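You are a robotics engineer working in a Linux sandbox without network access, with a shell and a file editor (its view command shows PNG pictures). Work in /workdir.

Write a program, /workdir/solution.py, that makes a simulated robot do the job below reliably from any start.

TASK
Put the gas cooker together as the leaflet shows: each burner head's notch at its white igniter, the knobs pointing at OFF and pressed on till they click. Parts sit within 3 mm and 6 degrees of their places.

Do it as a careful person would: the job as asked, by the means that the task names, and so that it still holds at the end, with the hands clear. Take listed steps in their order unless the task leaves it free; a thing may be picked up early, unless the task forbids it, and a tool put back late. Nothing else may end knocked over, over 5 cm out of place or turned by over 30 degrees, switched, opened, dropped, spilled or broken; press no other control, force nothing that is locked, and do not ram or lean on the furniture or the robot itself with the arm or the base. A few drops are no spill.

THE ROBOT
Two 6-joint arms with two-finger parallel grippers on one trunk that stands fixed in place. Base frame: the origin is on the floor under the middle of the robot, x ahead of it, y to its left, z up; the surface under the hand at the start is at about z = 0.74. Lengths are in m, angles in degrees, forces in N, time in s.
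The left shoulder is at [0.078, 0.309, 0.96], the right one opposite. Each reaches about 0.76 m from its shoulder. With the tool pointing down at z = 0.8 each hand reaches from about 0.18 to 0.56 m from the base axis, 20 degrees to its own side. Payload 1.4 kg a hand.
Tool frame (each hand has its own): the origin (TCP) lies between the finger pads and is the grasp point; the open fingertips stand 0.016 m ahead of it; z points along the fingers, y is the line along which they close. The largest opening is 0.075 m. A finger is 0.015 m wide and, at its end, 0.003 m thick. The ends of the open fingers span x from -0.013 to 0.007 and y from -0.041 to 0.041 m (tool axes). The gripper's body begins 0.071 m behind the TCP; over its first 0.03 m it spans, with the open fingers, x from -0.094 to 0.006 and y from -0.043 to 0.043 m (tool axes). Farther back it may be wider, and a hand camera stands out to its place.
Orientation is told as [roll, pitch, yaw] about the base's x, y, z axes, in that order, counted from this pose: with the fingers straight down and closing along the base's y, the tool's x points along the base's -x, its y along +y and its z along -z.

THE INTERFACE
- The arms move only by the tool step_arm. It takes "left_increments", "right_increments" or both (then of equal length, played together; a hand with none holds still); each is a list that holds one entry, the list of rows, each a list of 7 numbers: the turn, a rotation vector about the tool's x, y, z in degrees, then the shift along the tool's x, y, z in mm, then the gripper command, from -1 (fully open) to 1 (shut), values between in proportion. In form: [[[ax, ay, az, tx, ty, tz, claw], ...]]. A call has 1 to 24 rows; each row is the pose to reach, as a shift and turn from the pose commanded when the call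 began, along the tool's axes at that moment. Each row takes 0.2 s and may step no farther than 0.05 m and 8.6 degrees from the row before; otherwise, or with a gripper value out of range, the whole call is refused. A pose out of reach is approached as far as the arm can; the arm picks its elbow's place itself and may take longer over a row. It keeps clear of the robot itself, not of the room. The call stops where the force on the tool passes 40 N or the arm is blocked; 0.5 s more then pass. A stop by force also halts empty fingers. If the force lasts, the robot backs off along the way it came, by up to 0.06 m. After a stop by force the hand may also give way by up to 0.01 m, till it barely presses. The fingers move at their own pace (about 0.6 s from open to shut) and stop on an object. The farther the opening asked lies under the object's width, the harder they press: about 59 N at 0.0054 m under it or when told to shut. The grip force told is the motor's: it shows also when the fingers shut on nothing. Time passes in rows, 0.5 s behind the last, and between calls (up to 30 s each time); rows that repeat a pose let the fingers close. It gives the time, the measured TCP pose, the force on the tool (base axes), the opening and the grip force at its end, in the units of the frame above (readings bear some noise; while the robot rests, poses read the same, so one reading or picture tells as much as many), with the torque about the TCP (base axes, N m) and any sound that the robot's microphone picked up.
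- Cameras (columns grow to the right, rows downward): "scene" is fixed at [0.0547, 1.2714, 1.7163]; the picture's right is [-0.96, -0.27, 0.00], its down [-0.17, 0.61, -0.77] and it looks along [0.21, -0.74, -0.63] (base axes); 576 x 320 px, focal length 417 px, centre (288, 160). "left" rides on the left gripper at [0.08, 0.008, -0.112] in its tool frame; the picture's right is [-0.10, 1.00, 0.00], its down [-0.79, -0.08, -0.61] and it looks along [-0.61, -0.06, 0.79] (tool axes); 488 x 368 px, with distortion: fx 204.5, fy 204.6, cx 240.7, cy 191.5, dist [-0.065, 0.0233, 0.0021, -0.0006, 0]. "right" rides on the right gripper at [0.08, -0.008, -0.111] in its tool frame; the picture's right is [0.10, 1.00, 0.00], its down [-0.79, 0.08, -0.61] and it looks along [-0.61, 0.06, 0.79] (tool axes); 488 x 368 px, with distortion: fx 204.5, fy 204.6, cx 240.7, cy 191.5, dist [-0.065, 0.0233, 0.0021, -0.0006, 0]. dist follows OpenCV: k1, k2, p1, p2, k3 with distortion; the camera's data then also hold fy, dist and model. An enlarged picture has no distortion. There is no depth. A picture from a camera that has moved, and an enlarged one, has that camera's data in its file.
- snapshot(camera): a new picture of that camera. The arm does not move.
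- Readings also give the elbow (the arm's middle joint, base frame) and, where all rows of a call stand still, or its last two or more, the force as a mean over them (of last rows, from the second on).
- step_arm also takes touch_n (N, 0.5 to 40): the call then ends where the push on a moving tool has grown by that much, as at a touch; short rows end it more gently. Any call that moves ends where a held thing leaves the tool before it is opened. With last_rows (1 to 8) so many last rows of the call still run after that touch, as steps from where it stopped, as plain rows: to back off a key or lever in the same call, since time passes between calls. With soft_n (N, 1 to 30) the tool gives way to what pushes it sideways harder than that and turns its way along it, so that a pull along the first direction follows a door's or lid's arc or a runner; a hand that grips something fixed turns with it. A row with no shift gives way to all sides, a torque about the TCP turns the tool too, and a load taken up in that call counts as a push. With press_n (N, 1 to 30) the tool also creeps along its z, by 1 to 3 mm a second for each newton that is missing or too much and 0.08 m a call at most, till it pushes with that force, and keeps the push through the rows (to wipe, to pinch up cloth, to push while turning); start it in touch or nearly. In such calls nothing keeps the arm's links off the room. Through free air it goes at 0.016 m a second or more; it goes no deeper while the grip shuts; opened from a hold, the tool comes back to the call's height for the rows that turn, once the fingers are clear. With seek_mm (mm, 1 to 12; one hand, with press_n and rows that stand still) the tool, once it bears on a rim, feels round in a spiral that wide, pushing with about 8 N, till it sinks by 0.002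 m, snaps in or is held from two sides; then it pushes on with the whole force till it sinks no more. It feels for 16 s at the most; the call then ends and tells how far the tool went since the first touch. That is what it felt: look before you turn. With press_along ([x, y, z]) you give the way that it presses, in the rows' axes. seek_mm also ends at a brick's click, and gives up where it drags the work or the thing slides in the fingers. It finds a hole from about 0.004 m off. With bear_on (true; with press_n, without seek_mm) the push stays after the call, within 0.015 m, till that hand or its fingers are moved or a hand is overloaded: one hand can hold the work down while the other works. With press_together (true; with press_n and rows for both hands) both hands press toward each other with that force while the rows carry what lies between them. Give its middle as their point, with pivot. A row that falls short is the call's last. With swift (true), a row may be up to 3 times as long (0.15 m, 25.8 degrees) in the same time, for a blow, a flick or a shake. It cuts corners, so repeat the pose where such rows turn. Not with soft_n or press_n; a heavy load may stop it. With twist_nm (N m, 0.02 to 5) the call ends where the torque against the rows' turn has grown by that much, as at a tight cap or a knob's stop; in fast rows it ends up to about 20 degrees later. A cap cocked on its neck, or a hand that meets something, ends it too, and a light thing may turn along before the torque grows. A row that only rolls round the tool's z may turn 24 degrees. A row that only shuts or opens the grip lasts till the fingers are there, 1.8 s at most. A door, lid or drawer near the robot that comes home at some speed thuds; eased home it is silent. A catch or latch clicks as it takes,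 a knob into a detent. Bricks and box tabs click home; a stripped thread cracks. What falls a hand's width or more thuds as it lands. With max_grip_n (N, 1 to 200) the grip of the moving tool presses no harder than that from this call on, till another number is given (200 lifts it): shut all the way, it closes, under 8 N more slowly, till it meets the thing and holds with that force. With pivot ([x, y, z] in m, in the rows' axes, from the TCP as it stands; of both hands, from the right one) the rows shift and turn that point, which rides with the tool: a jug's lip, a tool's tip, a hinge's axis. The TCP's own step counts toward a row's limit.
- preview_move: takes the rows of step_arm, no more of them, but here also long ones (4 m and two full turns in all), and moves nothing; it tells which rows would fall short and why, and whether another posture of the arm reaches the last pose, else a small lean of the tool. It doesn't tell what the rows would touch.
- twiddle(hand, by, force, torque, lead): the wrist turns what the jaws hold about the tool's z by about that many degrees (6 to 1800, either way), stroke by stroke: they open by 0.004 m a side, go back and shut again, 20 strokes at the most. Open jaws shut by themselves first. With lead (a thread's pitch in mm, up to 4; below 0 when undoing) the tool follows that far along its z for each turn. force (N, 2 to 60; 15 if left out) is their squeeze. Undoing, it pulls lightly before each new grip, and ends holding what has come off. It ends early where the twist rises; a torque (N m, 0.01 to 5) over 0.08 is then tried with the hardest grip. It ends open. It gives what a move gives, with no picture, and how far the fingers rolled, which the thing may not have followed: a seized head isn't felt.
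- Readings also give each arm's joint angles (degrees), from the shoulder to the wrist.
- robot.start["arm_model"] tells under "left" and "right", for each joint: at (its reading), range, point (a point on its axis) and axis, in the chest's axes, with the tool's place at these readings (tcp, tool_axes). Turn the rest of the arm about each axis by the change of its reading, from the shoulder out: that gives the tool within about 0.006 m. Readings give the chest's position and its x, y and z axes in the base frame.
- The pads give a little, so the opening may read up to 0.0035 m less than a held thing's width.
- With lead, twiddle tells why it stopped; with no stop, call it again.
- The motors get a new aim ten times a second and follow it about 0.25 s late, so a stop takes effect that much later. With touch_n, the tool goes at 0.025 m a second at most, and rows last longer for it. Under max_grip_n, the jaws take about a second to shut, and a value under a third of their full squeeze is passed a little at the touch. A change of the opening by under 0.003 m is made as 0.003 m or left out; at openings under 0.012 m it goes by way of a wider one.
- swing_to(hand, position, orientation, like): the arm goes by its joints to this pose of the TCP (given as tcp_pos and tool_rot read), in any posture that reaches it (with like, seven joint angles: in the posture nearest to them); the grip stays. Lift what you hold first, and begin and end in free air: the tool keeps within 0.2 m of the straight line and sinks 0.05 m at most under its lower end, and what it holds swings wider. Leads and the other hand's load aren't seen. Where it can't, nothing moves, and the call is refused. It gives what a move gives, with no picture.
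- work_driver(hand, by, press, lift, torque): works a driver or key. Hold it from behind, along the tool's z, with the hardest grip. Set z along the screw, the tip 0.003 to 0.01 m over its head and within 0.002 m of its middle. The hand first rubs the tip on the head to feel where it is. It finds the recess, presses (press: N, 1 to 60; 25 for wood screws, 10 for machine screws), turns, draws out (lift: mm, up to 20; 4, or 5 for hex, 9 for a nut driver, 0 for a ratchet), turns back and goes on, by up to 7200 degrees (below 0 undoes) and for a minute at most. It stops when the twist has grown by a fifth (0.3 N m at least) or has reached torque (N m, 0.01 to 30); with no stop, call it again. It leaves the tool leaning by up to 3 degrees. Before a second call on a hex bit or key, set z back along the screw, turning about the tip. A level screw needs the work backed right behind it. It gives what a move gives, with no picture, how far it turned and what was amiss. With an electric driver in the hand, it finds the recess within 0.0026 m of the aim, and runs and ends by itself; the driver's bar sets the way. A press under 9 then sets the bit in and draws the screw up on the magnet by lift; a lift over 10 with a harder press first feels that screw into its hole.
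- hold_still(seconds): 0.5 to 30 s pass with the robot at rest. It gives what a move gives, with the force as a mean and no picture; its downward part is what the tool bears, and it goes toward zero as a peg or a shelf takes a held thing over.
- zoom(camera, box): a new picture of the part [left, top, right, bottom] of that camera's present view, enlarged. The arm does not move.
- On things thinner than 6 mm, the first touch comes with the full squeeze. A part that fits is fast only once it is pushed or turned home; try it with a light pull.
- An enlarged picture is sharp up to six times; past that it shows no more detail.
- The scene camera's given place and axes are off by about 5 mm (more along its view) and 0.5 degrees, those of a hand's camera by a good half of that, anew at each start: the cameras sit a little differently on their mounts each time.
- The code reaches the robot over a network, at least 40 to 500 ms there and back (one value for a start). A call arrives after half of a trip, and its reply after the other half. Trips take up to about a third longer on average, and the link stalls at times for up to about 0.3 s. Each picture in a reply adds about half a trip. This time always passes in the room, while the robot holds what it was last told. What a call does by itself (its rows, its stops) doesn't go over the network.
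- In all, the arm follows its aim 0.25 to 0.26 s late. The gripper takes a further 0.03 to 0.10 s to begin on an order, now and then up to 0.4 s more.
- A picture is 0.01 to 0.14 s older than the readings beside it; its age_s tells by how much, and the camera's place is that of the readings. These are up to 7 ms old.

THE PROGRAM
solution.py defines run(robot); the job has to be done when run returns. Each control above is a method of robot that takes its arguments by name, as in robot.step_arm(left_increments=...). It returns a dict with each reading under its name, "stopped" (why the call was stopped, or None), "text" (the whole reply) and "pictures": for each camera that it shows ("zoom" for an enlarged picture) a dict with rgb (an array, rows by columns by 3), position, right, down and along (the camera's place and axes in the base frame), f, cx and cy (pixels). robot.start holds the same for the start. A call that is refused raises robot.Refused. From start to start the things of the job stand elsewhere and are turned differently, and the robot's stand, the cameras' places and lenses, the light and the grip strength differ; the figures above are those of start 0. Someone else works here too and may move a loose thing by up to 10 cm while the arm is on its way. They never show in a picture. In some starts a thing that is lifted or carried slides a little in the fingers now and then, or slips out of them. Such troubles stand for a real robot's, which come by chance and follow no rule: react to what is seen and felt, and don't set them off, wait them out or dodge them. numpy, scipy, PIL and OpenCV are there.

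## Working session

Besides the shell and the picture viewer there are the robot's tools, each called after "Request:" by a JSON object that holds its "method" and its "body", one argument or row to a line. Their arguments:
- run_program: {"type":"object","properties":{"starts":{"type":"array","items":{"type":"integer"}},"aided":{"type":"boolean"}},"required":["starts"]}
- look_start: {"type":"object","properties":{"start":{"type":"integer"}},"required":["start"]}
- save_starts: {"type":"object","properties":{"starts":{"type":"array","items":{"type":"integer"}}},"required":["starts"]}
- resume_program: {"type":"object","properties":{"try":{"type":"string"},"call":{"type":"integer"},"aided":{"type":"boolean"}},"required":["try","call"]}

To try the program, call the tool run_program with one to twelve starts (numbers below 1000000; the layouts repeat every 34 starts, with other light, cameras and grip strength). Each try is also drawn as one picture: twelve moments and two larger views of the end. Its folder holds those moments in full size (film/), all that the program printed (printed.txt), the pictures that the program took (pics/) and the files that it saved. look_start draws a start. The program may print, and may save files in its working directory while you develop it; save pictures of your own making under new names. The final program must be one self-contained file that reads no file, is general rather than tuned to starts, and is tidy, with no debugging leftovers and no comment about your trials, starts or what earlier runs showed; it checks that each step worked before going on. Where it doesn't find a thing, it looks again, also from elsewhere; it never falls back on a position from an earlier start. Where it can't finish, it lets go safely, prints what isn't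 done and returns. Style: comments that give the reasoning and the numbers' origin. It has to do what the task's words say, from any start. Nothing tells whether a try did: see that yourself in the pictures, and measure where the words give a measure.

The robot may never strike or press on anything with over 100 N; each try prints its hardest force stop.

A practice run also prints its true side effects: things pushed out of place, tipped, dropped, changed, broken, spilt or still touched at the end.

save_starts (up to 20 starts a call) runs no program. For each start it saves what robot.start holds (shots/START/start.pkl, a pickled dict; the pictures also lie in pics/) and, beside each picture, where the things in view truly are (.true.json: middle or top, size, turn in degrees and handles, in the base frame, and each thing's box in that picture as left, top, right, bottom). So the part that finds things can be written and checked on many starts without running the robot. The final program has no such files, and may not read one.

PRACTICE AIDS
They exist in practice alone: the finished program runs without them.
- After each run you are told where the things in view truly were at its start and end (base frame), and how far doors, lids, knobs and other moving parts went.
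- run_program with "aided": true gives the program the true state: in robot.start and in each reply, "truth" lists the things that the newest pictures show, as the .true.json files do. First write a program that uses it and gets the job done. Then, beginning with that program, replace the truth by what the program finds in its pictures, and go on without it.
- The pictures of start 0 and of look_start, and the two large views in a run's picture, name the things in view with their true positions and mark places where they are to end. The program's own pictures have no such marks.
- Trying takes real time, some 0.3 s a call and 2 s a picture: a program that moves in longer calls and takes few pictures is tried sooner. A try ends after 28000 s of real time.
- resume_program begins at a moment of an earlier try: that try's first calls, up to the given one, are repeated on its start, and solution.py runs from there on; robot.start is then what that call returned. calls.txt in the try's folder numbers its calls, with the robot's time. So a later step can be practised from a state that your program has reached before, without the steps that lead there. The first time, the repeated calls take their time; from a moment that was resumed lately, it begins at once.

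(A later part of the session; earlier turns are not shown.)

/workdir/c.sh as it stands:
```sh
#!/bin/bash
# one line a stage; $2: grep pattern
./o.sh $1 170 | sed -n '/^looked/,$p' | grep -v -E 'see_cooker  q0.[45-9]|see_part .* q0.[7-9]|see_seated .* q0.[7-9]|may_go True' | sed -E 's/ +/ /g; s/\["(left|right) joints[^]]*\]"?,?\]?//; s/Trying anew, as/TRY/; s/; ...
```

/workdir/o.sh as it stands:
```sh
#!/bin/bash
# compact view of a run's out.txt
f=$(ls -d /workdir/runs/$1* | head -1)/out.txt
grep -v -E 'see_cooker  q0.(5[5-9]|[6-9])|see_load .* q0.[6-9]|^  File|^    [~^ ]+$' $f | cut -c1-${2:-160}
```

```bash
cd /workdir && ./c.sh 035_start127 . 330 | sed -n '3,45p'; echo; ./c.sh 035_start132 . 420 | sed -n '9,16p'
```

```text
tray right cost 0.4 lean 42 span 4 from [0.483, -0.296, 0.74] t=138 at [0.7 0.2 -0.6|0.2 0.3 -0.1] held [-0.3 0.9 -0.5|0.7 0.1 0.1] width 3.5 [0.2 -1.3 49.4|-0.2 0.8 -0.3] [-1.1 0.8 8.0|0.9 -0.5 -0.0] [0.6 -0.3 3.6|0.1 -0.1 -0.0] press 1.5 [0.7 0.4 2.1|0.3 -0.1 0.1] SEATED tray [-0.4 0.2 0.0|0.3 -0.1 0.0]
small head left cost 0.1 lean 12 span 45 from [0.346, 0.469, 0.74] t=174 at [1.2 0.3 -0.2|-0.1 0.4 0.1] held [-0.0 -1.2 -0.3|-0.8 -0.4 -0.0] width 44.8 [1.4 -1.0 37.6|0.4 -0.0 0.2] [1.4 1.6 12.4|0.8 0.0 0.3] [1.1 0.4 14.1|0.5 0.3 -0.2] [-0.4 -0.3 8.1|-0.4 0.0 0.1] press 4 [-0.1 -0.2 0.7|0.0 -0.1 0.0] SEATED small head [-0.1 -0.5
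large head left cost 0.5 lean 24 span 57 from [0.4, -0.126, 0.74] t=210 at [0.1 -0.2 -0.5|0.1 0.3 -0.0] held [-0.2 -0.1 -0.2|-1.2 0.6 -0.4] width 56.3 !! 225.3 stopped in row 5 (left hand): the held thing left the tool TRY stopped in row 5 (left hand): the held thing left the tool release large head [0.413, -0.118, 0.872] tilt 1
tile right [ 0.41 -0.12 0.74] large_head:0.36@0.34,-0.17,0.74 1 cpu 5 TRUE [] id large head [ 0.34 -0.17 0.74] 162 large_head:0.72/0.79/t180 169 large_head:0.71/0.79/t180 159 large_cap:0.59/0.00/t0 -> large head [0.333, -0.171, 0.753] tilt 180
large head right cost 10.2 lean 34 span 57 from [0.333, -0.171, 0.766] tilt 180 ASIDE t=236 at [-0.5 -1.3 -0.9|0.2 -0.1 -0.3] held [0.2 -0.1 -0.9|-0.5 -0.6 0.9] width 56.8 175_see_load large head q0.56 k0.33 [-0.0 -0.1 -1.0|-1.8 0.5 0.1] release large head [0.449, -0.291, 0.767] tilt 90 lean 59 
tile right [ 0.46 -0.29 0.74] large_head:0.23@0.46,-0.29,0.74 1 cpu 6 TRUE [] id large head [ 0.46 -0.29 0.74] 198 large_head:0.62/0.09/t90 204 large_head:0.26/0.11/t90 206 large_head:0.23/0.68/t85 -> None 
tile right [ 0.48 -0.25 0.74] large_head:0.21@0.46,-0.29,0.74 1 cpu 5 TRUE [] id large head [ 0.46 -0.29 0.74] 230 large_head:0.72/0.07/t90 231 large_head:0.21/0.05/t112 228 small_cap:0.21/0.00/t0 -> None 
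tile right [ 0.28 -0.25 0.74] large_head:0.21@0.27,-0.29,0.74 large_head:0.14@0.20,-0.33,0.74 2 cpu 4 TRUE [] id large head [ 0.27 -0.29 0.74] 262 large_head:0.68/0.55/t68 265 large_head:0.48/0.75/t112 263 large_head:0.23/0.29/t92 -> None id large head [ 0.2 -0.33 0.74] 286 large_head:0.71/0.74/t93 288 large_head:0.24/0.00/t87 2
tile right [ 0.68 -0.25 0.74] 0 cpu 6 TRUE [] 
tile left [0.48 0.03 0.74] 0 cpu 6 TRUE [] 
tile left [0.28 0.03 0.74] large_head:0.16@0.21,-0.04,0.74 large_head:0.14@0.18,-0.04,0.74 large_head:0.14@0.28,-0.03,0.74 large_head:0.13@0.44,0.04,0.74 4 cpu 5 TRUE [ id large head [ 0.21 -0.04 0.74] 334 large_head:0.32/0.76/t91 337 large_head:0.16/0.08/t107 336 large_head:0.15/0.40/t48 -> None id large head [ 0.18 -0.04 0.74]
tile left [0.68 0.03 0.74] large_head:0.43@0.70,0.12,0.83 large_head:0.41@0.70,0.07,0.83 large_head:0.37@0.54,0.15,0.83 large_head:0.32@0.70,0.07,0.81 12 cpu 8 TRUE [] id large head [0.54 0.15 0.83] 440 large_head:0.14/0.00/t172 434 flame_ring:0.12/0.00/t0 439 large_head:0.11/0.00/t138 -> None id large head [0.7 0.07 0.81] 464 l
tile left [0.48 0.31 0.8 ] 0 cpu 10 TRUE [] 
tile left [0.28 0.31 0.74] 0 cpu 7 TRUE [] 
tile left [0.68 0.31 0.8 ] large_head:0.25@0.71,0.19,0.81 large_head:0.24@0.68,0.34,0.83 large_head:0.22@0.69,0.20,0.83 large_head:0.19@0.69,0.26,0.83 16 cpu 14 TRUE [] 
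tile left [0.48 0.59 0.74] large_head:0.13@0.47,0.46,0.74 1 cpu 6 TRUE [] id large head [0.47 0.46 0.74] 641 large_head:0.33/0.76/t103 638 large_head:0.26/0.26/t69 640 large_head:0.20/0.44/t113 -> None 
tile left [0.28 0.59 0.74] large_head:0.14@0.25,0.56,0.74 large_head:0.14@0.43,0.54,0.74 2 cpu 5 TRUE [] id large head [0.25 0.56 0.74] 670 large_head:0.24/0.19/t68 669 knob:0.23/0.52/t0 677 large_head:0.16/0.15/t50 -> None id large head [0.43 0.54 0.74] 698 large_head:0.20/0.30/t124 696 large_head:0.20/0.45/t119 694 large_head:
tile left [0.68 0.59 0.74] 0 cpu 8 TRUE [] 
tile right [ 0.53 -0.19 0.74] large_head:0.12@0.49,-0.26,0.74 large_head:0.10@0.63,-0.28,0.74 large_head:0.10@0.47,-0.29,0.74 large_head:0.10@0.63,-0.22,0.74 4 cpu 6 T id large head [ 0.49 -0.26 0.74] 734 large_head:0.32/0.76/t113 735 large_head:0.29/0.64/t67 741 large_head:0.24/0.51/t69 -> None id large head [ 0.63 -0.28 0.74] 
tile right [ 0.55 -0.15 0.74] large_head:0.10@0.45,-0.10,0.74 large_head:0.09@0.50,-0.02,0.74 large_head:0.09@0.63,-0.22,0.74 3 cpu 5 TRUE [] id large head [ 0.45 -0.1 0.74] 847 large_head:0.36/0.54/t71 839 large_head:0.13/0.09/t134 841 large_head:0.12/0.12/t22 -> None id large head [ 0.5 -0.02 0.74] 862 large_head:0.16/0.26/t11
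tile right [ 0.35 -0.15 0.74] large_head:0.10@0.50,-0.15,0.74 large_head:0.09@0.46,-0.23,0.74 large_head:0.08@0.50,-0.12,0.74 3 cpu 5 TRUE [] id large head [ 0.5 -0.15 0.74] 926 large_head:0.12/0.08/t89 916 small_cap:0.10/0.00/t0 915 large_cap:0.09/0.00/t0 -> None id large head [ 0.46 -0.23 0.74] 942 large_head:0.44/0.57/t53 943
tile right [ 0.75 -0.15 0.74] large_head:0.23@0.80,-0.06,0.74 large_head:0.10@0.82,-0.09,0.74 large_head:0.09@0.80,-0.12,0.74 large_head:0.09@0.77,-0.07,0.74 4 cpu 8 T id large head [ 0.8 -0.06 0.74] 998 large_head:0.55/0.64/t74 1006 large_head:0.55/0.64/t74 1000 large_head:0.29/0.60/t45 -> None id large head [ 0.82 -0.09 0.74] 
tile left [0.55 0.13 0.74] large_head:0.09@0.60,0.01,0.74 large_head:0.09@0.52,0.13,0.83 2 cpu 7 TRUE [] id large head [0.6 0.01 0.74] 1106 large_head:0.53/0.27/t45 1103 large_head:0.27/0.10/t137 1101 knob:0.13/0.25/t0 -> None id large head [0.52 0.13 0.83] 1125 knob:0.14/0.09/t0 1122 flame_ring:0.13/0.00/t0 1133 large_head:0.13
tile left [0.35 0.13 0.74] large_head:0.09@0.38,0.07,0.74 large_head:0.09@0.43,0.23,0.74 large_head:0.08@0.43,-0.03,0.74 large_head:0.08@0.28,-0.03,0.74 4 cpu 4 TRUE [] id large head [0.38 0.07 0.74] 1156 small_cap:0.30/0.00/t0 1154 flame_ring:0.16/0.00/t0 1153 small_head:0.15/0.00/t0 -> None id large head [0.43 0.23 0.74] 1184 
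tile left [0.75 0.13 0.74] large_head:0.71@0.68,0.07,0.83 large_head:0.65@0.67,0.16,0.83 large_head:0.63@0.67,0.11,0.83 large_head:0.61@0.67,0.20,0.83 38 cpu 9 TRUE [] id large head [0.68 0.07 0.83] 1262 large_head:0.54/0.53/t88 1263 large_head:0.33/0.72/t92 1267 large_head:0.31/0.50/t134 -> None id large head [0.67 0.16 0.83] 1
tile left [0.55 0.41 0.8 ] large_head:0.14@0.69,0.31,0.81 large_head:0.12@0.67,0.30,0.83 large_head:0.12@0.74,0.33,0.74 large_head:0.09@0.67,0.32,0.81 4 cpu 8 TRUE [] id large head [0.69 0.31 0.81] 1511 large_head:0.53/0.72/t90 1510 large_head:0.38/0.46/t46 1512 large_head:0.35/0.78/t90 -> None id large head [0.67 0.3 0.83] 1534
tile left [0.35 0.41 0.74] large_head:0.10@0.44,0.40,0.74 large_head:0.09@0.33,0.36,0.74 large_head:0.09@0.29,0.48,0.74 large_head:0.09@0.37,0.56,0.74 5 cpu 4 TRUE [] id large head [0.44 0.4 0.74] 1619 large_head:0.68/0.62/t119 1614 large_head:0.57/0.00/t68 1609 small_head:0.31/0.00/t0 -> None id large head [0.33 0.36 0.74] 1634
tile left [0.75 0.41 0.8 ] large_head:0.19@0.79,0.31,0.74 large_head:0.19@0.97,0.41,0.74 large_head:0.19@0.90,0.37,0.74 large_head:0.18@0.96,0.35,0.74 18 cpu 11 TRUE [] id large head [0.79 0.31 0.74] 1745 large_head:0.71/0.74/t84 1751 large_head:0.67/0.80/t84 1741 knob:0.58/0.66/t0 -> large head [0.814, 0.321, 0.769] tilt 84
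large head NO PLAN TRY neither hand can get at the large head. 
tile left [0.81 0.32 0.74] large_head:0.66@0.70,0.24,0.83 large_head:0.66@0.70,0.31,0.83 large_head:0.66@0.70,0.28,0.83 large_head:0.44@0.67,0.37,0.83 21 cpu 9 TRUE [] id large head [0.67 0.37 0.83] 1774 large_head:0.56/0.47/t90 1773 knob:0.29/0.43/t0 1776 large_head:0.27/0.50/t41 -> None id large head [0.63 0.29 0.83] 1798 larg
tile left [0.68 0.31 0.8 ] large_head:0.24@0.68,0.34,0.83 large_head:0.22@0.69,0.20,0.83 large_head:0.21@0.81,0.26,0.74 large_head:0.20@0.69,0.26,0.83 15 cpu 12 TRUE [] 
tile left [0.68 0.59 0.74] 0 cpu 7 TRUE [] 
tile left [0.68 0.03 0.74] large_head:0.39@0.70,0.08,0.83 large_head:0.39@0.69,0.11,0.83 large_head:0.32@0.70,0.07,0.81 large_head:0.27@0.69,0.15,0.83 10 cpu 7 TRUE [] id large head [0.7 0.07 0.81] 1920 large_head:0.53/0.54/t95 1919 large_head:0.36/0.00/t86 1921 large_head:0.36/0.62/t139 -> None id large head [0.7 0.11 0.81] 194
tile left [0.48 0.31 0.8 ] large_head:0.14@0.54,0.34,0.83 1 cpu 8 TRUE [] id large head [0.54 0.34 0.83] 2045 knob:0.09/0.21/t0 2043 large_cap:0.08/0.00/t0 2052 large_head:0.07/0.24/t175 -> None 
tile left [0.48 0.59 0.74] 0 cpu 5 TRUE [] 
tile left [0.48 0.03 0.74] 0 cpu 7 TRUE [] 
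tile left [0.28 0.31 0.74] 0 cpu 6 TRUE [] 
tile right [ 0.68 -0.25 0.74] 0 cpu 7 TRUE [] 
tile left [0.28 0.59 0.74] 0 cpu 5 TRUE [] 
tile left [0.28 0.03 0.74] large_head:0.15@0.22,-0.04,0.74 large_head:0.13@0.17,-0.05,0.74 2 cpu 5 TRUE [] id large head [ 0.22 -0.04 0.74] 2118 large_head:0.36/0.79/t91 2126 large_head:0.31/0.36/t118 2120 large_head:0.15/0.24/t44 -> None id large head [ 0.17 -0.05 0.74] 2142 large_head:0.48/0.72/t119 2146 large_head:0.17/0.42/t
tile right [ 0.48 -0.25 0.74] large_head:0.20@0.46,-0.29,0.74 1 cpu 6 TRUE [] id large head [ 0.46 -0.29 0.74] 2174 large_head:0.71/0.05/t90 2179 large_head:0.29/0.06/t90 2181 large_head:0.23/0.33/t51 -> None 
tile right [ 0.28 -0.25 0.74] large_head:0.21@0.27,-0.29,0.74 large_head:0.14@0.21,-0.33,0.74 2 cpu 5 TRUE [] id large head [ 0.27 -0.29 0.74] 2206 large_head:0.68/0.53/t68 2209 large_head:0.51/0.81/t112 2207 large_head:0.24/0.71/t92 -> None id large head [ 0.21 -0.33 0.74] 2231 large_head:0.70/0.55/t94 2230 large_head:0.24/0.55
tile left [0.88 0.42 0.74] large_head:0.20@0.69,0.36,0.83 large_head:0.20@0.93,0.36,0.74 large_head:0.20@0.93,0.42,0.74 large_head:0.19@0.89,0.39,0.74 21 cpu 13 TRUE [] id large head [0.69 0.36 0.83] 2261 knob:0.22/0.69/t0 2262 large_head:0.16/0.08/t41 2271 large_head:0.12/0.16/t135 -> None id large head [0.93 0.36 0.74] 2286 la

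flame ring left cost 1.8 lean 12 span 57 from [0.308, 0.06, 0.74] t=316 at [-0.4 -0.1 -0.5|0.1 -0.0 0.1] held [-0.4 -0.5 -1.1|-0.7 1.0 0.2] width 56.6 [-0.9 -0.4 32.0|-0.5 -0.5 0.5] [-1.5 -0.3 13.3|-0.0 0.1 0.4] [-2.6 0.9 5.4|0.4 0.9 -0.6] [1.9 -1.6 9.3|-0.3 -0.2 0.2] [-0.9 0.3 8.3|0.1 0.2 0.4] [-0.2 -0.3 1.8|0.1 0.1 -0.3] SEATED flame ring [-0.3 -0.2 0.0|-0.0 0.1 -0.0]
large cap left cost 1.5 lean 12 span 58 from [0.299, 0.314, 0.74] t=350 at [-0.5 -1.5 0.1|0.1 -0.1 0.2] held [-0.2 0.1 -0.1|0.5 0.6 0.3] width 57.6 [-1.4 -0.0 30.7|-0.4 0.0 0.5] [-1.8 -0.8 9.4|-0.1 0.1 -0.0] [-0.2 -0.2 12.3|-0.1 -0.1 0.2] [-0.1 -0.5 0.2|-0.0 -0.1 -0.1] SEATED large cap [-0.0 -0.5 0.0|0.1 -0.0 -0.0]
small cap left cost 1.7 lean 24 span 46 from [0.245, 0.446, 0.74] t=382 at [-0.8 0.6 0.9|-0.1 0.2 -0.0] held [-0.4 -0.9 0.1|1.0 1.2 -0.1] width 45.6 [-2.1 -0.5 26.6|0.2 -0.1 0.2] [-2.1 -0.9 9.2|-0.3 -0.1 0.2] [-1.3 -1.6 7.4|-0.2 0.0 0.2] [-1.0 -1.7 8.0|-0.2 0.1 -0.0] [-0.8 -1.6 8.0|-0.2 0.0 -0.0] [1.1 1.0 1.1|-0.2 -0.0 0.2] SEATED small cap [0.4 0.8 0.0|-0.0 0.2 0.0]
pan support left cost 1.4 lean 42 span 3 from [0.692, 0.515, 0.74] t=416 277_see_part pan support q0.68 k0.65 [-2.0 4.3 0.6|0.8 0.0 0.2] at [-3.0 -1.0 -0.9|-0.0 -0.5 0.1] lag [ 0.1 -2.6 -0.86 -1.13 0.3 -0.11] q [23. 58.8 62.8 20.2 11. 8.8] held [-1.8 0.6 -3.5|0.5 0.6 -0.2] width 3.4 [-5.4 -0.1 61.7|-0.3 2.4 0.3] [-2.4 0.9 19.3|0.2 0.3 0.0] [-2.1 0.0 16.8|-0.2 0.2 0.4] [-0.3 -1.3 16.8|-0.1 0.2 -0.1] lag [ 0.29 -0.03 0
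pan support right cost 0.4 lean 24 span 3 from [0.597, -0.275, 0.74] t=460 at [-0.7 -1.1 -0.3|0.1 -0.2 0.3] lag [ 0. -2.44 -0.67 -0.71 0.26 0.11] q [ 7.8 45.1 81. 34.2 12.8 33.3] held [0.2 -0.1 -0.2|-0.1 0.1 0.0] width 3.6 !! 480.8 stopped in row 12 (right hand): the held thing left the tool TRY stopped in row 12 (right hand): the held thing left the tool release pan support [0.589, -0.149, 0.904] tilt 1 lean 24 
tile right [ 0.59 -0.15 0.74] pan_support:0.20@0.67,-0.18,0.74 pan_support:0.16@0.57,-0.08,0.83 pan_support:0.14@0.69,-0.25,0.74 3 cpu 9 TRUE [] id pan support [ 0.67 -0.18 0.74] 313 pan_support:0.22/0.09/t50 312 pan_support:0.22/0.04/t39 311 pan_support:0.21/0.03/t49 -> None id pan support [ 0.57 -0.08 0.83] 326 pan_support:0.27/0.15/t51 331 pan_support:0.20/0.06/t59 327 pan_support:0.14/0.12/t47 -> None id pan supp
tile right [ 0.68 -0.25 0.74] pan_support:0.21@0.69,-0.20,0.74 pan_support:0.16@0.67,-0.28,0.74 2 cpu 9 TRUE [] id pan support [ 0.69 -0.2 0.74] 361 pan_support:0.20/0.04/t49 359 pan_support:0.20/0.07/t40 364 pan_support:0.17/0.10/t40 -> None id pan support [ 0.67 -0.28 0.74] 375 pan_support:0.21/0.04/t49 374 pan_support:0.21/0.06/t40 376 pan_support:0.11/0.04/t49 -> None 
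tile right [ 0.48 -0.25 0.74] 0 cpu 7 TRUE [] 
```

```bash
cd /workdir; ls; wc -l src/*.py; cat src/h_eyes.py
```

```text
__pycache__
build.sh
c.sh
dev.py
dev_solution.py
geo.py
harness.py
kin.py
main.py
mont.py
o.sh
pics
runs
shots
solution.py
src
start0
sum.sh
tmp
vis.py
   123 src/a_base.py
   289 src/b_shapes.py
   248 src/c_vision.py
   262 src/d_arm.py
   150 src/e_kinds.py
   198 src/f_world.py
   232 src/g_plan.py
   274 src/h_eyes.py
   365 src/i_job.py
  2141 total
# ---------------------------------------------------------------- looking

GOOD = 0.45             # share of an outline that has to lie on edges; a wrong match gets about 0.3


def levelled(T):
    return flat(*T[:3, 3], yaw_of(T))


def attitude_scores(view, kind, T, shifts, slack, fallen):
    """How well a part's outline agrees with the picture at each shift from T, for each way that it may lie."""
    outlines = [view.outline([(kind.shape, lying)], T, (), slack + 60 * kind.radius)
                for lying in (kind.attitudes if fallen else [np.eye(4)])]
    return np.array([view.scores(rows[rows[:, 7] < 1], T, shifts, slack, fallen) for rows in outlines])


class Eyes:
    """Finds things.  Poses come back in the room as the looking arm reckons it, so that its own
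    errors drop out of the short move that follows."""

    def __init__(self, robot, world):
        self.robot, self.world = robot, world

    def face(self, arm, target, height=HIGH_UP, swivel=0.0):
        """Bring the target into the part of the picture that the fingers leave free."""
        out, options = target - arm.foot, []
        for aside in np.arange(-40, 41, 10) * DEG:
            heading = math.atan2(out[1], out[0]) + aside
            across = turn_z(heading)[:, 1]
            for lean in np.arange(-16, 60, 4) * DEG:
                R = hand_down(heading + swivel, lean)
                sight, eye = R @ turn_y(-16 * DEG) @ UP, R @ arm.mount[:3, 3]
                distance = (target[2] - height - eye[2]) / sight[2]
                T = pose(R, target - (out @ across) * across - distance * sight - eye)
                q, askew = arm.joints(T, 2 * DEG), abs(out @ across) / distance
                if q is not None and askew < 0.7:
                    hidden = BODY.hides(target[None], (T @ arm.mount)[:3, 3], 5 * MM)[0]
                    options.append((strain(q) + (lean + 0.2) ** 2 + 2 * askew ** 2 + hidden, T))
        obstacles = self.world.obstacles()
        for _, T in sorted(options, key=lambda option: option[0]):
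            if clearance(carried(T, hand_points(OPEN)), obstacles) > 0.02:
                arm.opening = OPEN
                return travel(self.world, arm, T)
        raise Trouble("no place to look from")

    def set_mount(self, arm):
        """The fingers' outlines tell where the camera really sits; it is given to 3 mm and 0.3 degrees."""
        fingers, told = [(finger_edges(arm.width), np.eye(4))], inverse(arm.mount)
        views = [arm.picture()]
        for side in (-1, 1):
            views.append(arm.picture(carried(arm.tool, [(0, side * arm.width / 2, z) for z in (-0.02, 0.016)]), 0.012))
        doubt = [3 * MM] * 3 + [0.3 * DEG] * 3
        rough = fit(views[:1], fingers, told, told, doubt, (), (12, 10, 8, 6, 4, 3, 2, 2))
        seen = fit(views, fingers, rough.place, told, doubt)
        if seen.quality > 0.6:
            arm.mount = inverse(seen.place)
        return seen.quality > 0.6

    # ------------------------------------------------------------ the cooker

    def scan_for_cooker(self, view, eye, middle, tilt, blockers=()):
        members = self.world.assembly()
        seen = search([view], members, inverse(eye) @ flat(*middle[:2], HOB), [0.05, 0.05, 0.01, tilt, tilt, 0.1],
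                      blockers, 0.25, np.arange(0, 360, 5) * DEG, 10)
        other_way = search([view], members, seen.place @ flat(0, 0, 0, math.pi),
                           [0.02, 0.02, 0.01, tilt, tilt, 0.05], blockers, 0.03)
        return max(seen, other_way, key=lambda s: s.quality)

    def find_cooker(self):
        """The scene camera hints where to look; a hand's camera has to confirm it."""
        world = self.world
        scene = View(self.robot.snapshot(camera="scene")["pictures"]["scene"])
        hint = scene.told @ self.scan_for_cooker(scene, scene.told, (0.5, 0.05), 1 * DEG).place
        for target in [hint[:3, 3]] + [np.array([x, y, HOB]) for x in (0.5, 0.4, 0.62) for y in (0.2, 0, -0.2, 0.4)]:
            arm = world.nearest_arm(target)
            try:
                self.face(arm, target)
            except Trouble:
                continue
            seen = self.scan_for_cooker(arm.picture(), arm.eye, target, 4 * DEG, world.blockers(arm))
            if seen.quality > GOOD:
                world.put_cooker(arm.eye @ seen.place)
                world.learn(arm, seen)
                return
        raise Stuck("the cooker is not to be seen")

    def see_cooker(self, arm, close_ups=(), but=None):
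        """The cooker's pose, told by its own edges and those of the parts that are on it."""
        world = self.world
        views = [arm.picture(), *close_ups]
        prior, angle = inverse(arm.eye) @ world.cooker, world.doubt(arm)
        shift = 2 * MM + angle * np.linalg.norm(prior[:3, 3])
        doubt = [shift] * 3 + [angle] * 3
        loose = [(p.kind.shape, world.where(p)) for p in world.parts if p.held is None and (p.seat is None or p is but)]
        blockers, members = world.blockers(arm, loose), world.assembly(but)
        seen = search(views[:1], members, prior, doubt, blockers, 2.5 * shift, (0, -1.5 * angle, 1.5 * angle), 3)
        if seen.quality < GOOD:
            moved = search(views[:1], members, prior, doubt, blockers, 0.11, np.arange(-30, 31, 3) * DEG, 6)
            if moved.quality > GOOD:
                seen = moved
                if np.linalg.norm(between(prior, seen.place)[:3]) > 4 * shift:
                    world.put_cooker(arm.eye @ seen.place)
            elif seen.quality < 0.35:                   # a grazing view shows less, but it is where it was
                raise Trouble("the cooker is not seen clearly")
        if close_ups:
            seen = fit(views, members, seen.place, seen.place, doubt, blockers)
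        world.learn(arm, seen)
        return arm.eye @ seen.place

    def see_dial(self, arm, expected, otherwise):
        """How far a spindle is from its expected pose, by its own collar and mark; `otherwise` if they are hidden.

        The cooker's pose rests mostly on the burners, so it may be 3 mm off at a spindle: too much for a knob."""
        world = self.world
        view = arm.picture(carried(expected, DIAL.edge_points), 0.007)
        blockers = world.blockers(arm, [thing for thing in world.things() if thing[0] is not COOKER])
        seen = search([view], [(DIAL, np.eye(4))], inverse(arm.eye) @ expected, [MM] * 3 + [0.2 * DEG] * 3,
                      blockers, 0.006, tries=3, level=False)
        return (arm.eye @ seen.place - expected)[:3, 3] if seen.quality > 0.5 and seen.length > 30 else otherwise

    # ------------------------------------------------------------ the parts

    def missing(self):
        return [kind for kind in KINDS if sum(p.kind is kind for p in self.world.parts) < WANTED.count(kind)]

    def look_for_new(self, arm, points, margin=0.0):
        """A picture round the points; once all parts were found, without the edges of the known things."""
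        world, angle = self.world, self.world.doubt(arm)
        view = arm.picture(points, margin)
        if world.ground is not None:
            groups = [(world.assembly(), world.cooker)] + [(p.kind.members, p.place) for p in world.loose()]
            sightings = [search([view], members, inverse(arm.eye) @ T, [5 * MM] * 3 + [angle] * 3,
                                world.blockers(arm), 0.01) for members, T in groups]
            for (members, _), seen in zip(groups, sightings):
                if seen.quality > 0.3:
                    view.strike(members, seen.place)
        return view

    def candidates(self, arm, target, least):
        """Places round the target where the outline of a missing part seems to lie, the likeliest first.

        At first the parts stand on the table; one that has fallen may lie anyhow, also on the cooker."""
        world, fallen = self.world, self.world.ground is not None
        view = self.look_for_new(arm, target + grid(0.12, 0.06))
        back, slack, found = inverse(arm.eye), 3 + fallen, []
        for kind in self.missing():
            for level in (TABLE, HOB + 0.003, HOB + 0.025) if fallen else (TABLE,):
                middle = np.r_[target[:2], level]
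                T = back @ pose(position=middle)
                shifts = grid(0.22, slack * np.linalg.norm(T[:3, 3]) / view.focal[0])
                shifts = shifts[view.inside(view.project(carried(T, shifts)))
                                & (world.over_cooker(middle + shifts) == (level > TABLE))]
                for p in () if fallen else world.parts:
                    distance = np.linalg.norm((middle + shifts - p.place[:3, 3])[:, :2], axis=1)
                    shifts = shifts[distance > 0.8 * (p.kind.radius + kind.radius)]
                if not len(shifts):
                    continue
                scores = attitude_scores(view, kind, T, shifts, slack, fallen).max(0)
                while scores.max() > least:
                    best = shifts[scores.argmax()]
                    found.append((scores.max(), kind, middle + best))
                    scores[np.linalg.norm(shifts - best, axis=1) < kind.radius] = 0
        return sorted(found, key=lambda c: -c[0])

    def identify(self, arm, guess, where):
        """Look closely at a candidate and add the part that it proves to be."""
        world, angle, back = self.world, self.world.doubt(arm), inverse(arm.eye)
        view = self.look_for_new(arm, where + guess.points, 0.025)
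        blockers, fallen = world.blockers(arm, world.things()), world.ground is not None
        trials = [(kind, pose(position=where), [0.01, 0.01, 3 * MM, angle, angle, 0.1], 3)
                  for kind in KINDS if 0.6 < kind.radius / guess.radius < 1.7]
        if fallen:
            shifts, T = grid(0.024, 2 * MM), back @ pose(position=where)
            slack = round(2 * MM * view.focal[0] / np.linalg.norm(T[:3, 3]))
            scores = attitude_scores(view, guess, T, shifts, max(slack, 3), True)
            trials += [(guess, shifted(guess.attitudes[k], where + shifts[scores[k].argmax()]),
                        [8 * MM] * 3 + [10 * DEG] * 3, 1) for k in np.argsort(-scores.max(1))[:10]]
        sightings = [(kind, locate(view, kind, back @ T, doubt, blockers, 0.006 * tries, 0, tries))
                     for kind, T, doubt, tries in trials]
        # A plain outline also fits a richer one, so the length of what matches decides.
        kind, seen = max(sightings, key=lambda s: s[1].length * (s[1].quality - 0.5) * (s[1].weakest > 0.25))
        # A tumbled part shows its edges less well, but a match that is mostly hidden proves little.
        # Seen edge-on it is little more than a straight line, which many things have.
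        shown = seen.length / max(1, view.outline(kind.members, seen.place)[:, 6].sum())
        edge_on = abs(seen.place[:3, 2] @ seen.place[:3, 3]) < 0.17 * np.linalg.norm(seen.place[:3, 3])
        proven = seen.quality * shown ** 0.5 > (0.72 if edge_on else 0.55) if fallen else seen.quality > 0.63
        part = Part(kind, arm.eye @ seen.place)
        odd = seen.weakest < 0.25 or (seen.key_missed and tilt_of(part.place) > 10 * DEG)
        if proven and not odd and kind in self.missing():
            self.settle(arm, part, seen)
            world.parts.append(part)
            world.widen(carried(part.place, kind.points))

    def survey(self, near):
        """Look over the table and the cooker, beginning `near` a point, till no part is missing."""
        world = self.world
        targets = [np.array([x, y, TABLE]) for x in (0.28, 0.48, 0.68) for y in (-0.25, 0.03, 0.31, 0.59)]
        if world.ground is None:
            targets.sort(key=lambda t: np.linalg.norm(t - near) + world.over_cooker(t))
        else:
            targets = sorted([near, *targets], key=lambda t: np.linalg.norm((t - near)[:2]))
            targets = [np.array([*t[:2], HOB if world.over_cooker(t) else TABLE]) for t in targets]
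        for swivel, shift, least in ((0, 0, 0.13), (0.4, (0.07, 0.1, 0), 0.08), (-0.4, (-0.07, -0.1, 0), 0.08)):
            for target in targets:
                arm, tried = world.nearest_arm(target + shift), []
                try:
                    self.face(arm, target + shift, swivel=swivel)
                except Trouble:
                    continue
                known = len(world.parts)
                for _, kind, where in self.candidates(arm, target + shift, least):
                    taken = [(p.place[:3, 3], 0.8 * (p.kind.radius + kind.radius)) for p in world.parts[known:]]
                    taken += [(at, 0.02) for other, at in tried if 0.6 < kind.radius / other.radius < 1.7]
                    new = all(np.linalg.norm(where - at) > room for at, room in taken)
                    later = swivel == 0 and world.misleads(where, arm.eye[:3, 3])
                    if new and not later and len(tried) < 10 and kind in self.missing():
                        tried.append((kind, where))
                        self.identify(arm, kind, where)
                if not self.missing():
                    return
        raise Stuck("these parts are not to be seen: " + ", ".join(kind.name for kind in self.missing()))

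    def settle(self, arm, part, seen):
        """Note a loose part's place.  One that lies flat on the table also corrects the arm's errors."""
        T = arm.eye @ seen.place
        part.place, part.turn_known = T, not seen.key_missed and (part.turn_known or seen.keyed > GOOD)
        if tilt_of(T) < 5 * DEG and abs(T[2, 3] - TABLE) < 0.012:
            self.world.learn(arm, seen, flat(*T[:2, 3], TABLE, yaw_of(T)))
            T = levelled(arm.eye @ seen.place)
            part.place = flat(*T[:2, 3], TABLE, yaw_of(T))
        return T

    def see_part(self, arm, part, reach):
        """The pose of a loose part that lies within `reach` of where it is expected; else None."""
        world, kind, angle = self.world, part.kind, self.world.doubt(arm)
        view = arm.picture(carried(part.place, kind.points), reach)
        standing = part.place[2, 3] == TABLE
        doubt = [reach, reach, 2.5 * MM, angle, angle, 0.1] if standing else [6 * MM] * 3 + [4 * DEG] * 3
        seen = locate(view, kind, inverse(arm.eye) @ part.place, doubt,
                      world.blockers(arm, world.things(but=[part])), reach, 0.15)
        if seen.quality < (0.6 if seen.key_missed else 0.5) or (not standing and seen.weakest < 0.15):
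            return None
        return self.settle(arm, part, seen)

    def see_load(self, arm):
        """Measure how the part sits in the fingers; gives the picture."""
        world, part = self.world, arm.load
        view = arm.picture(carried(arm.tool @ part.held, part.kind.points), 0.012)
        posts = [thing for thing in world.things() if thing[0] is SUPPORT.shape]
        seen = locate(view, part.kind, inverse(arm.mount) @ part.held, [3 * MM] * 3 + [5 * DEG] * 3,
                      world.blockers(arm, posts)[:-1], 0.008)
        # In the hand's shadow its edges may be faint; a weak match counts where it tells nothing new.
        change = between(part.held, arm.mount @ seen.place)
        if seen.quality < (0.3 if (np.abs(change) < [MM] * 3 + [2 * DEG] * 3).all() else GOOD):
            raise Trouble(f"the {part.kind.name} is not seen in the fingers")
        part.held = arm.mount @ seen.place
        return view

    def see_seated(self, arm, part):
        """Where a part that should be on its seat is, in the cooker's frame; None if it is not near there."""
        world, kind = self.world, part.kind
        view = arm.picture(carried(world.where(part), kind.points), 0.012)
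        cooker = inverse(arm.eye) @ self.see_cooker(arm, [view], but=part)
        others = [(shape, cooker @ T, -0.3 * MM) for shape, T in world.assembly(but=part)]
        seen = locate(view, kind, cooker @ part.seat, [3 * MM, 3 * MM, 4 * MM] + [7 * DEG] * 3,
                      world.blockers(arm) + others, 0.008)
        if seen.quality < GOOD or (kind.folds and seen.keyed < 0.3):
            return None
        # Distance is told by size alone, to some 3 mm; within that the part is taken to be at its seat's height.
        found = inverse(cooker) @ seen.place
        sight = cooker[:3, :3].T @ seen.place[:3, 3] / np.linalg.norm(seen.place[:3, 3])
        return shifted(found, sight * np.clip((kind.seated - found[2, 3]) / sight[2], -3 * MM, 3 * MM))
```

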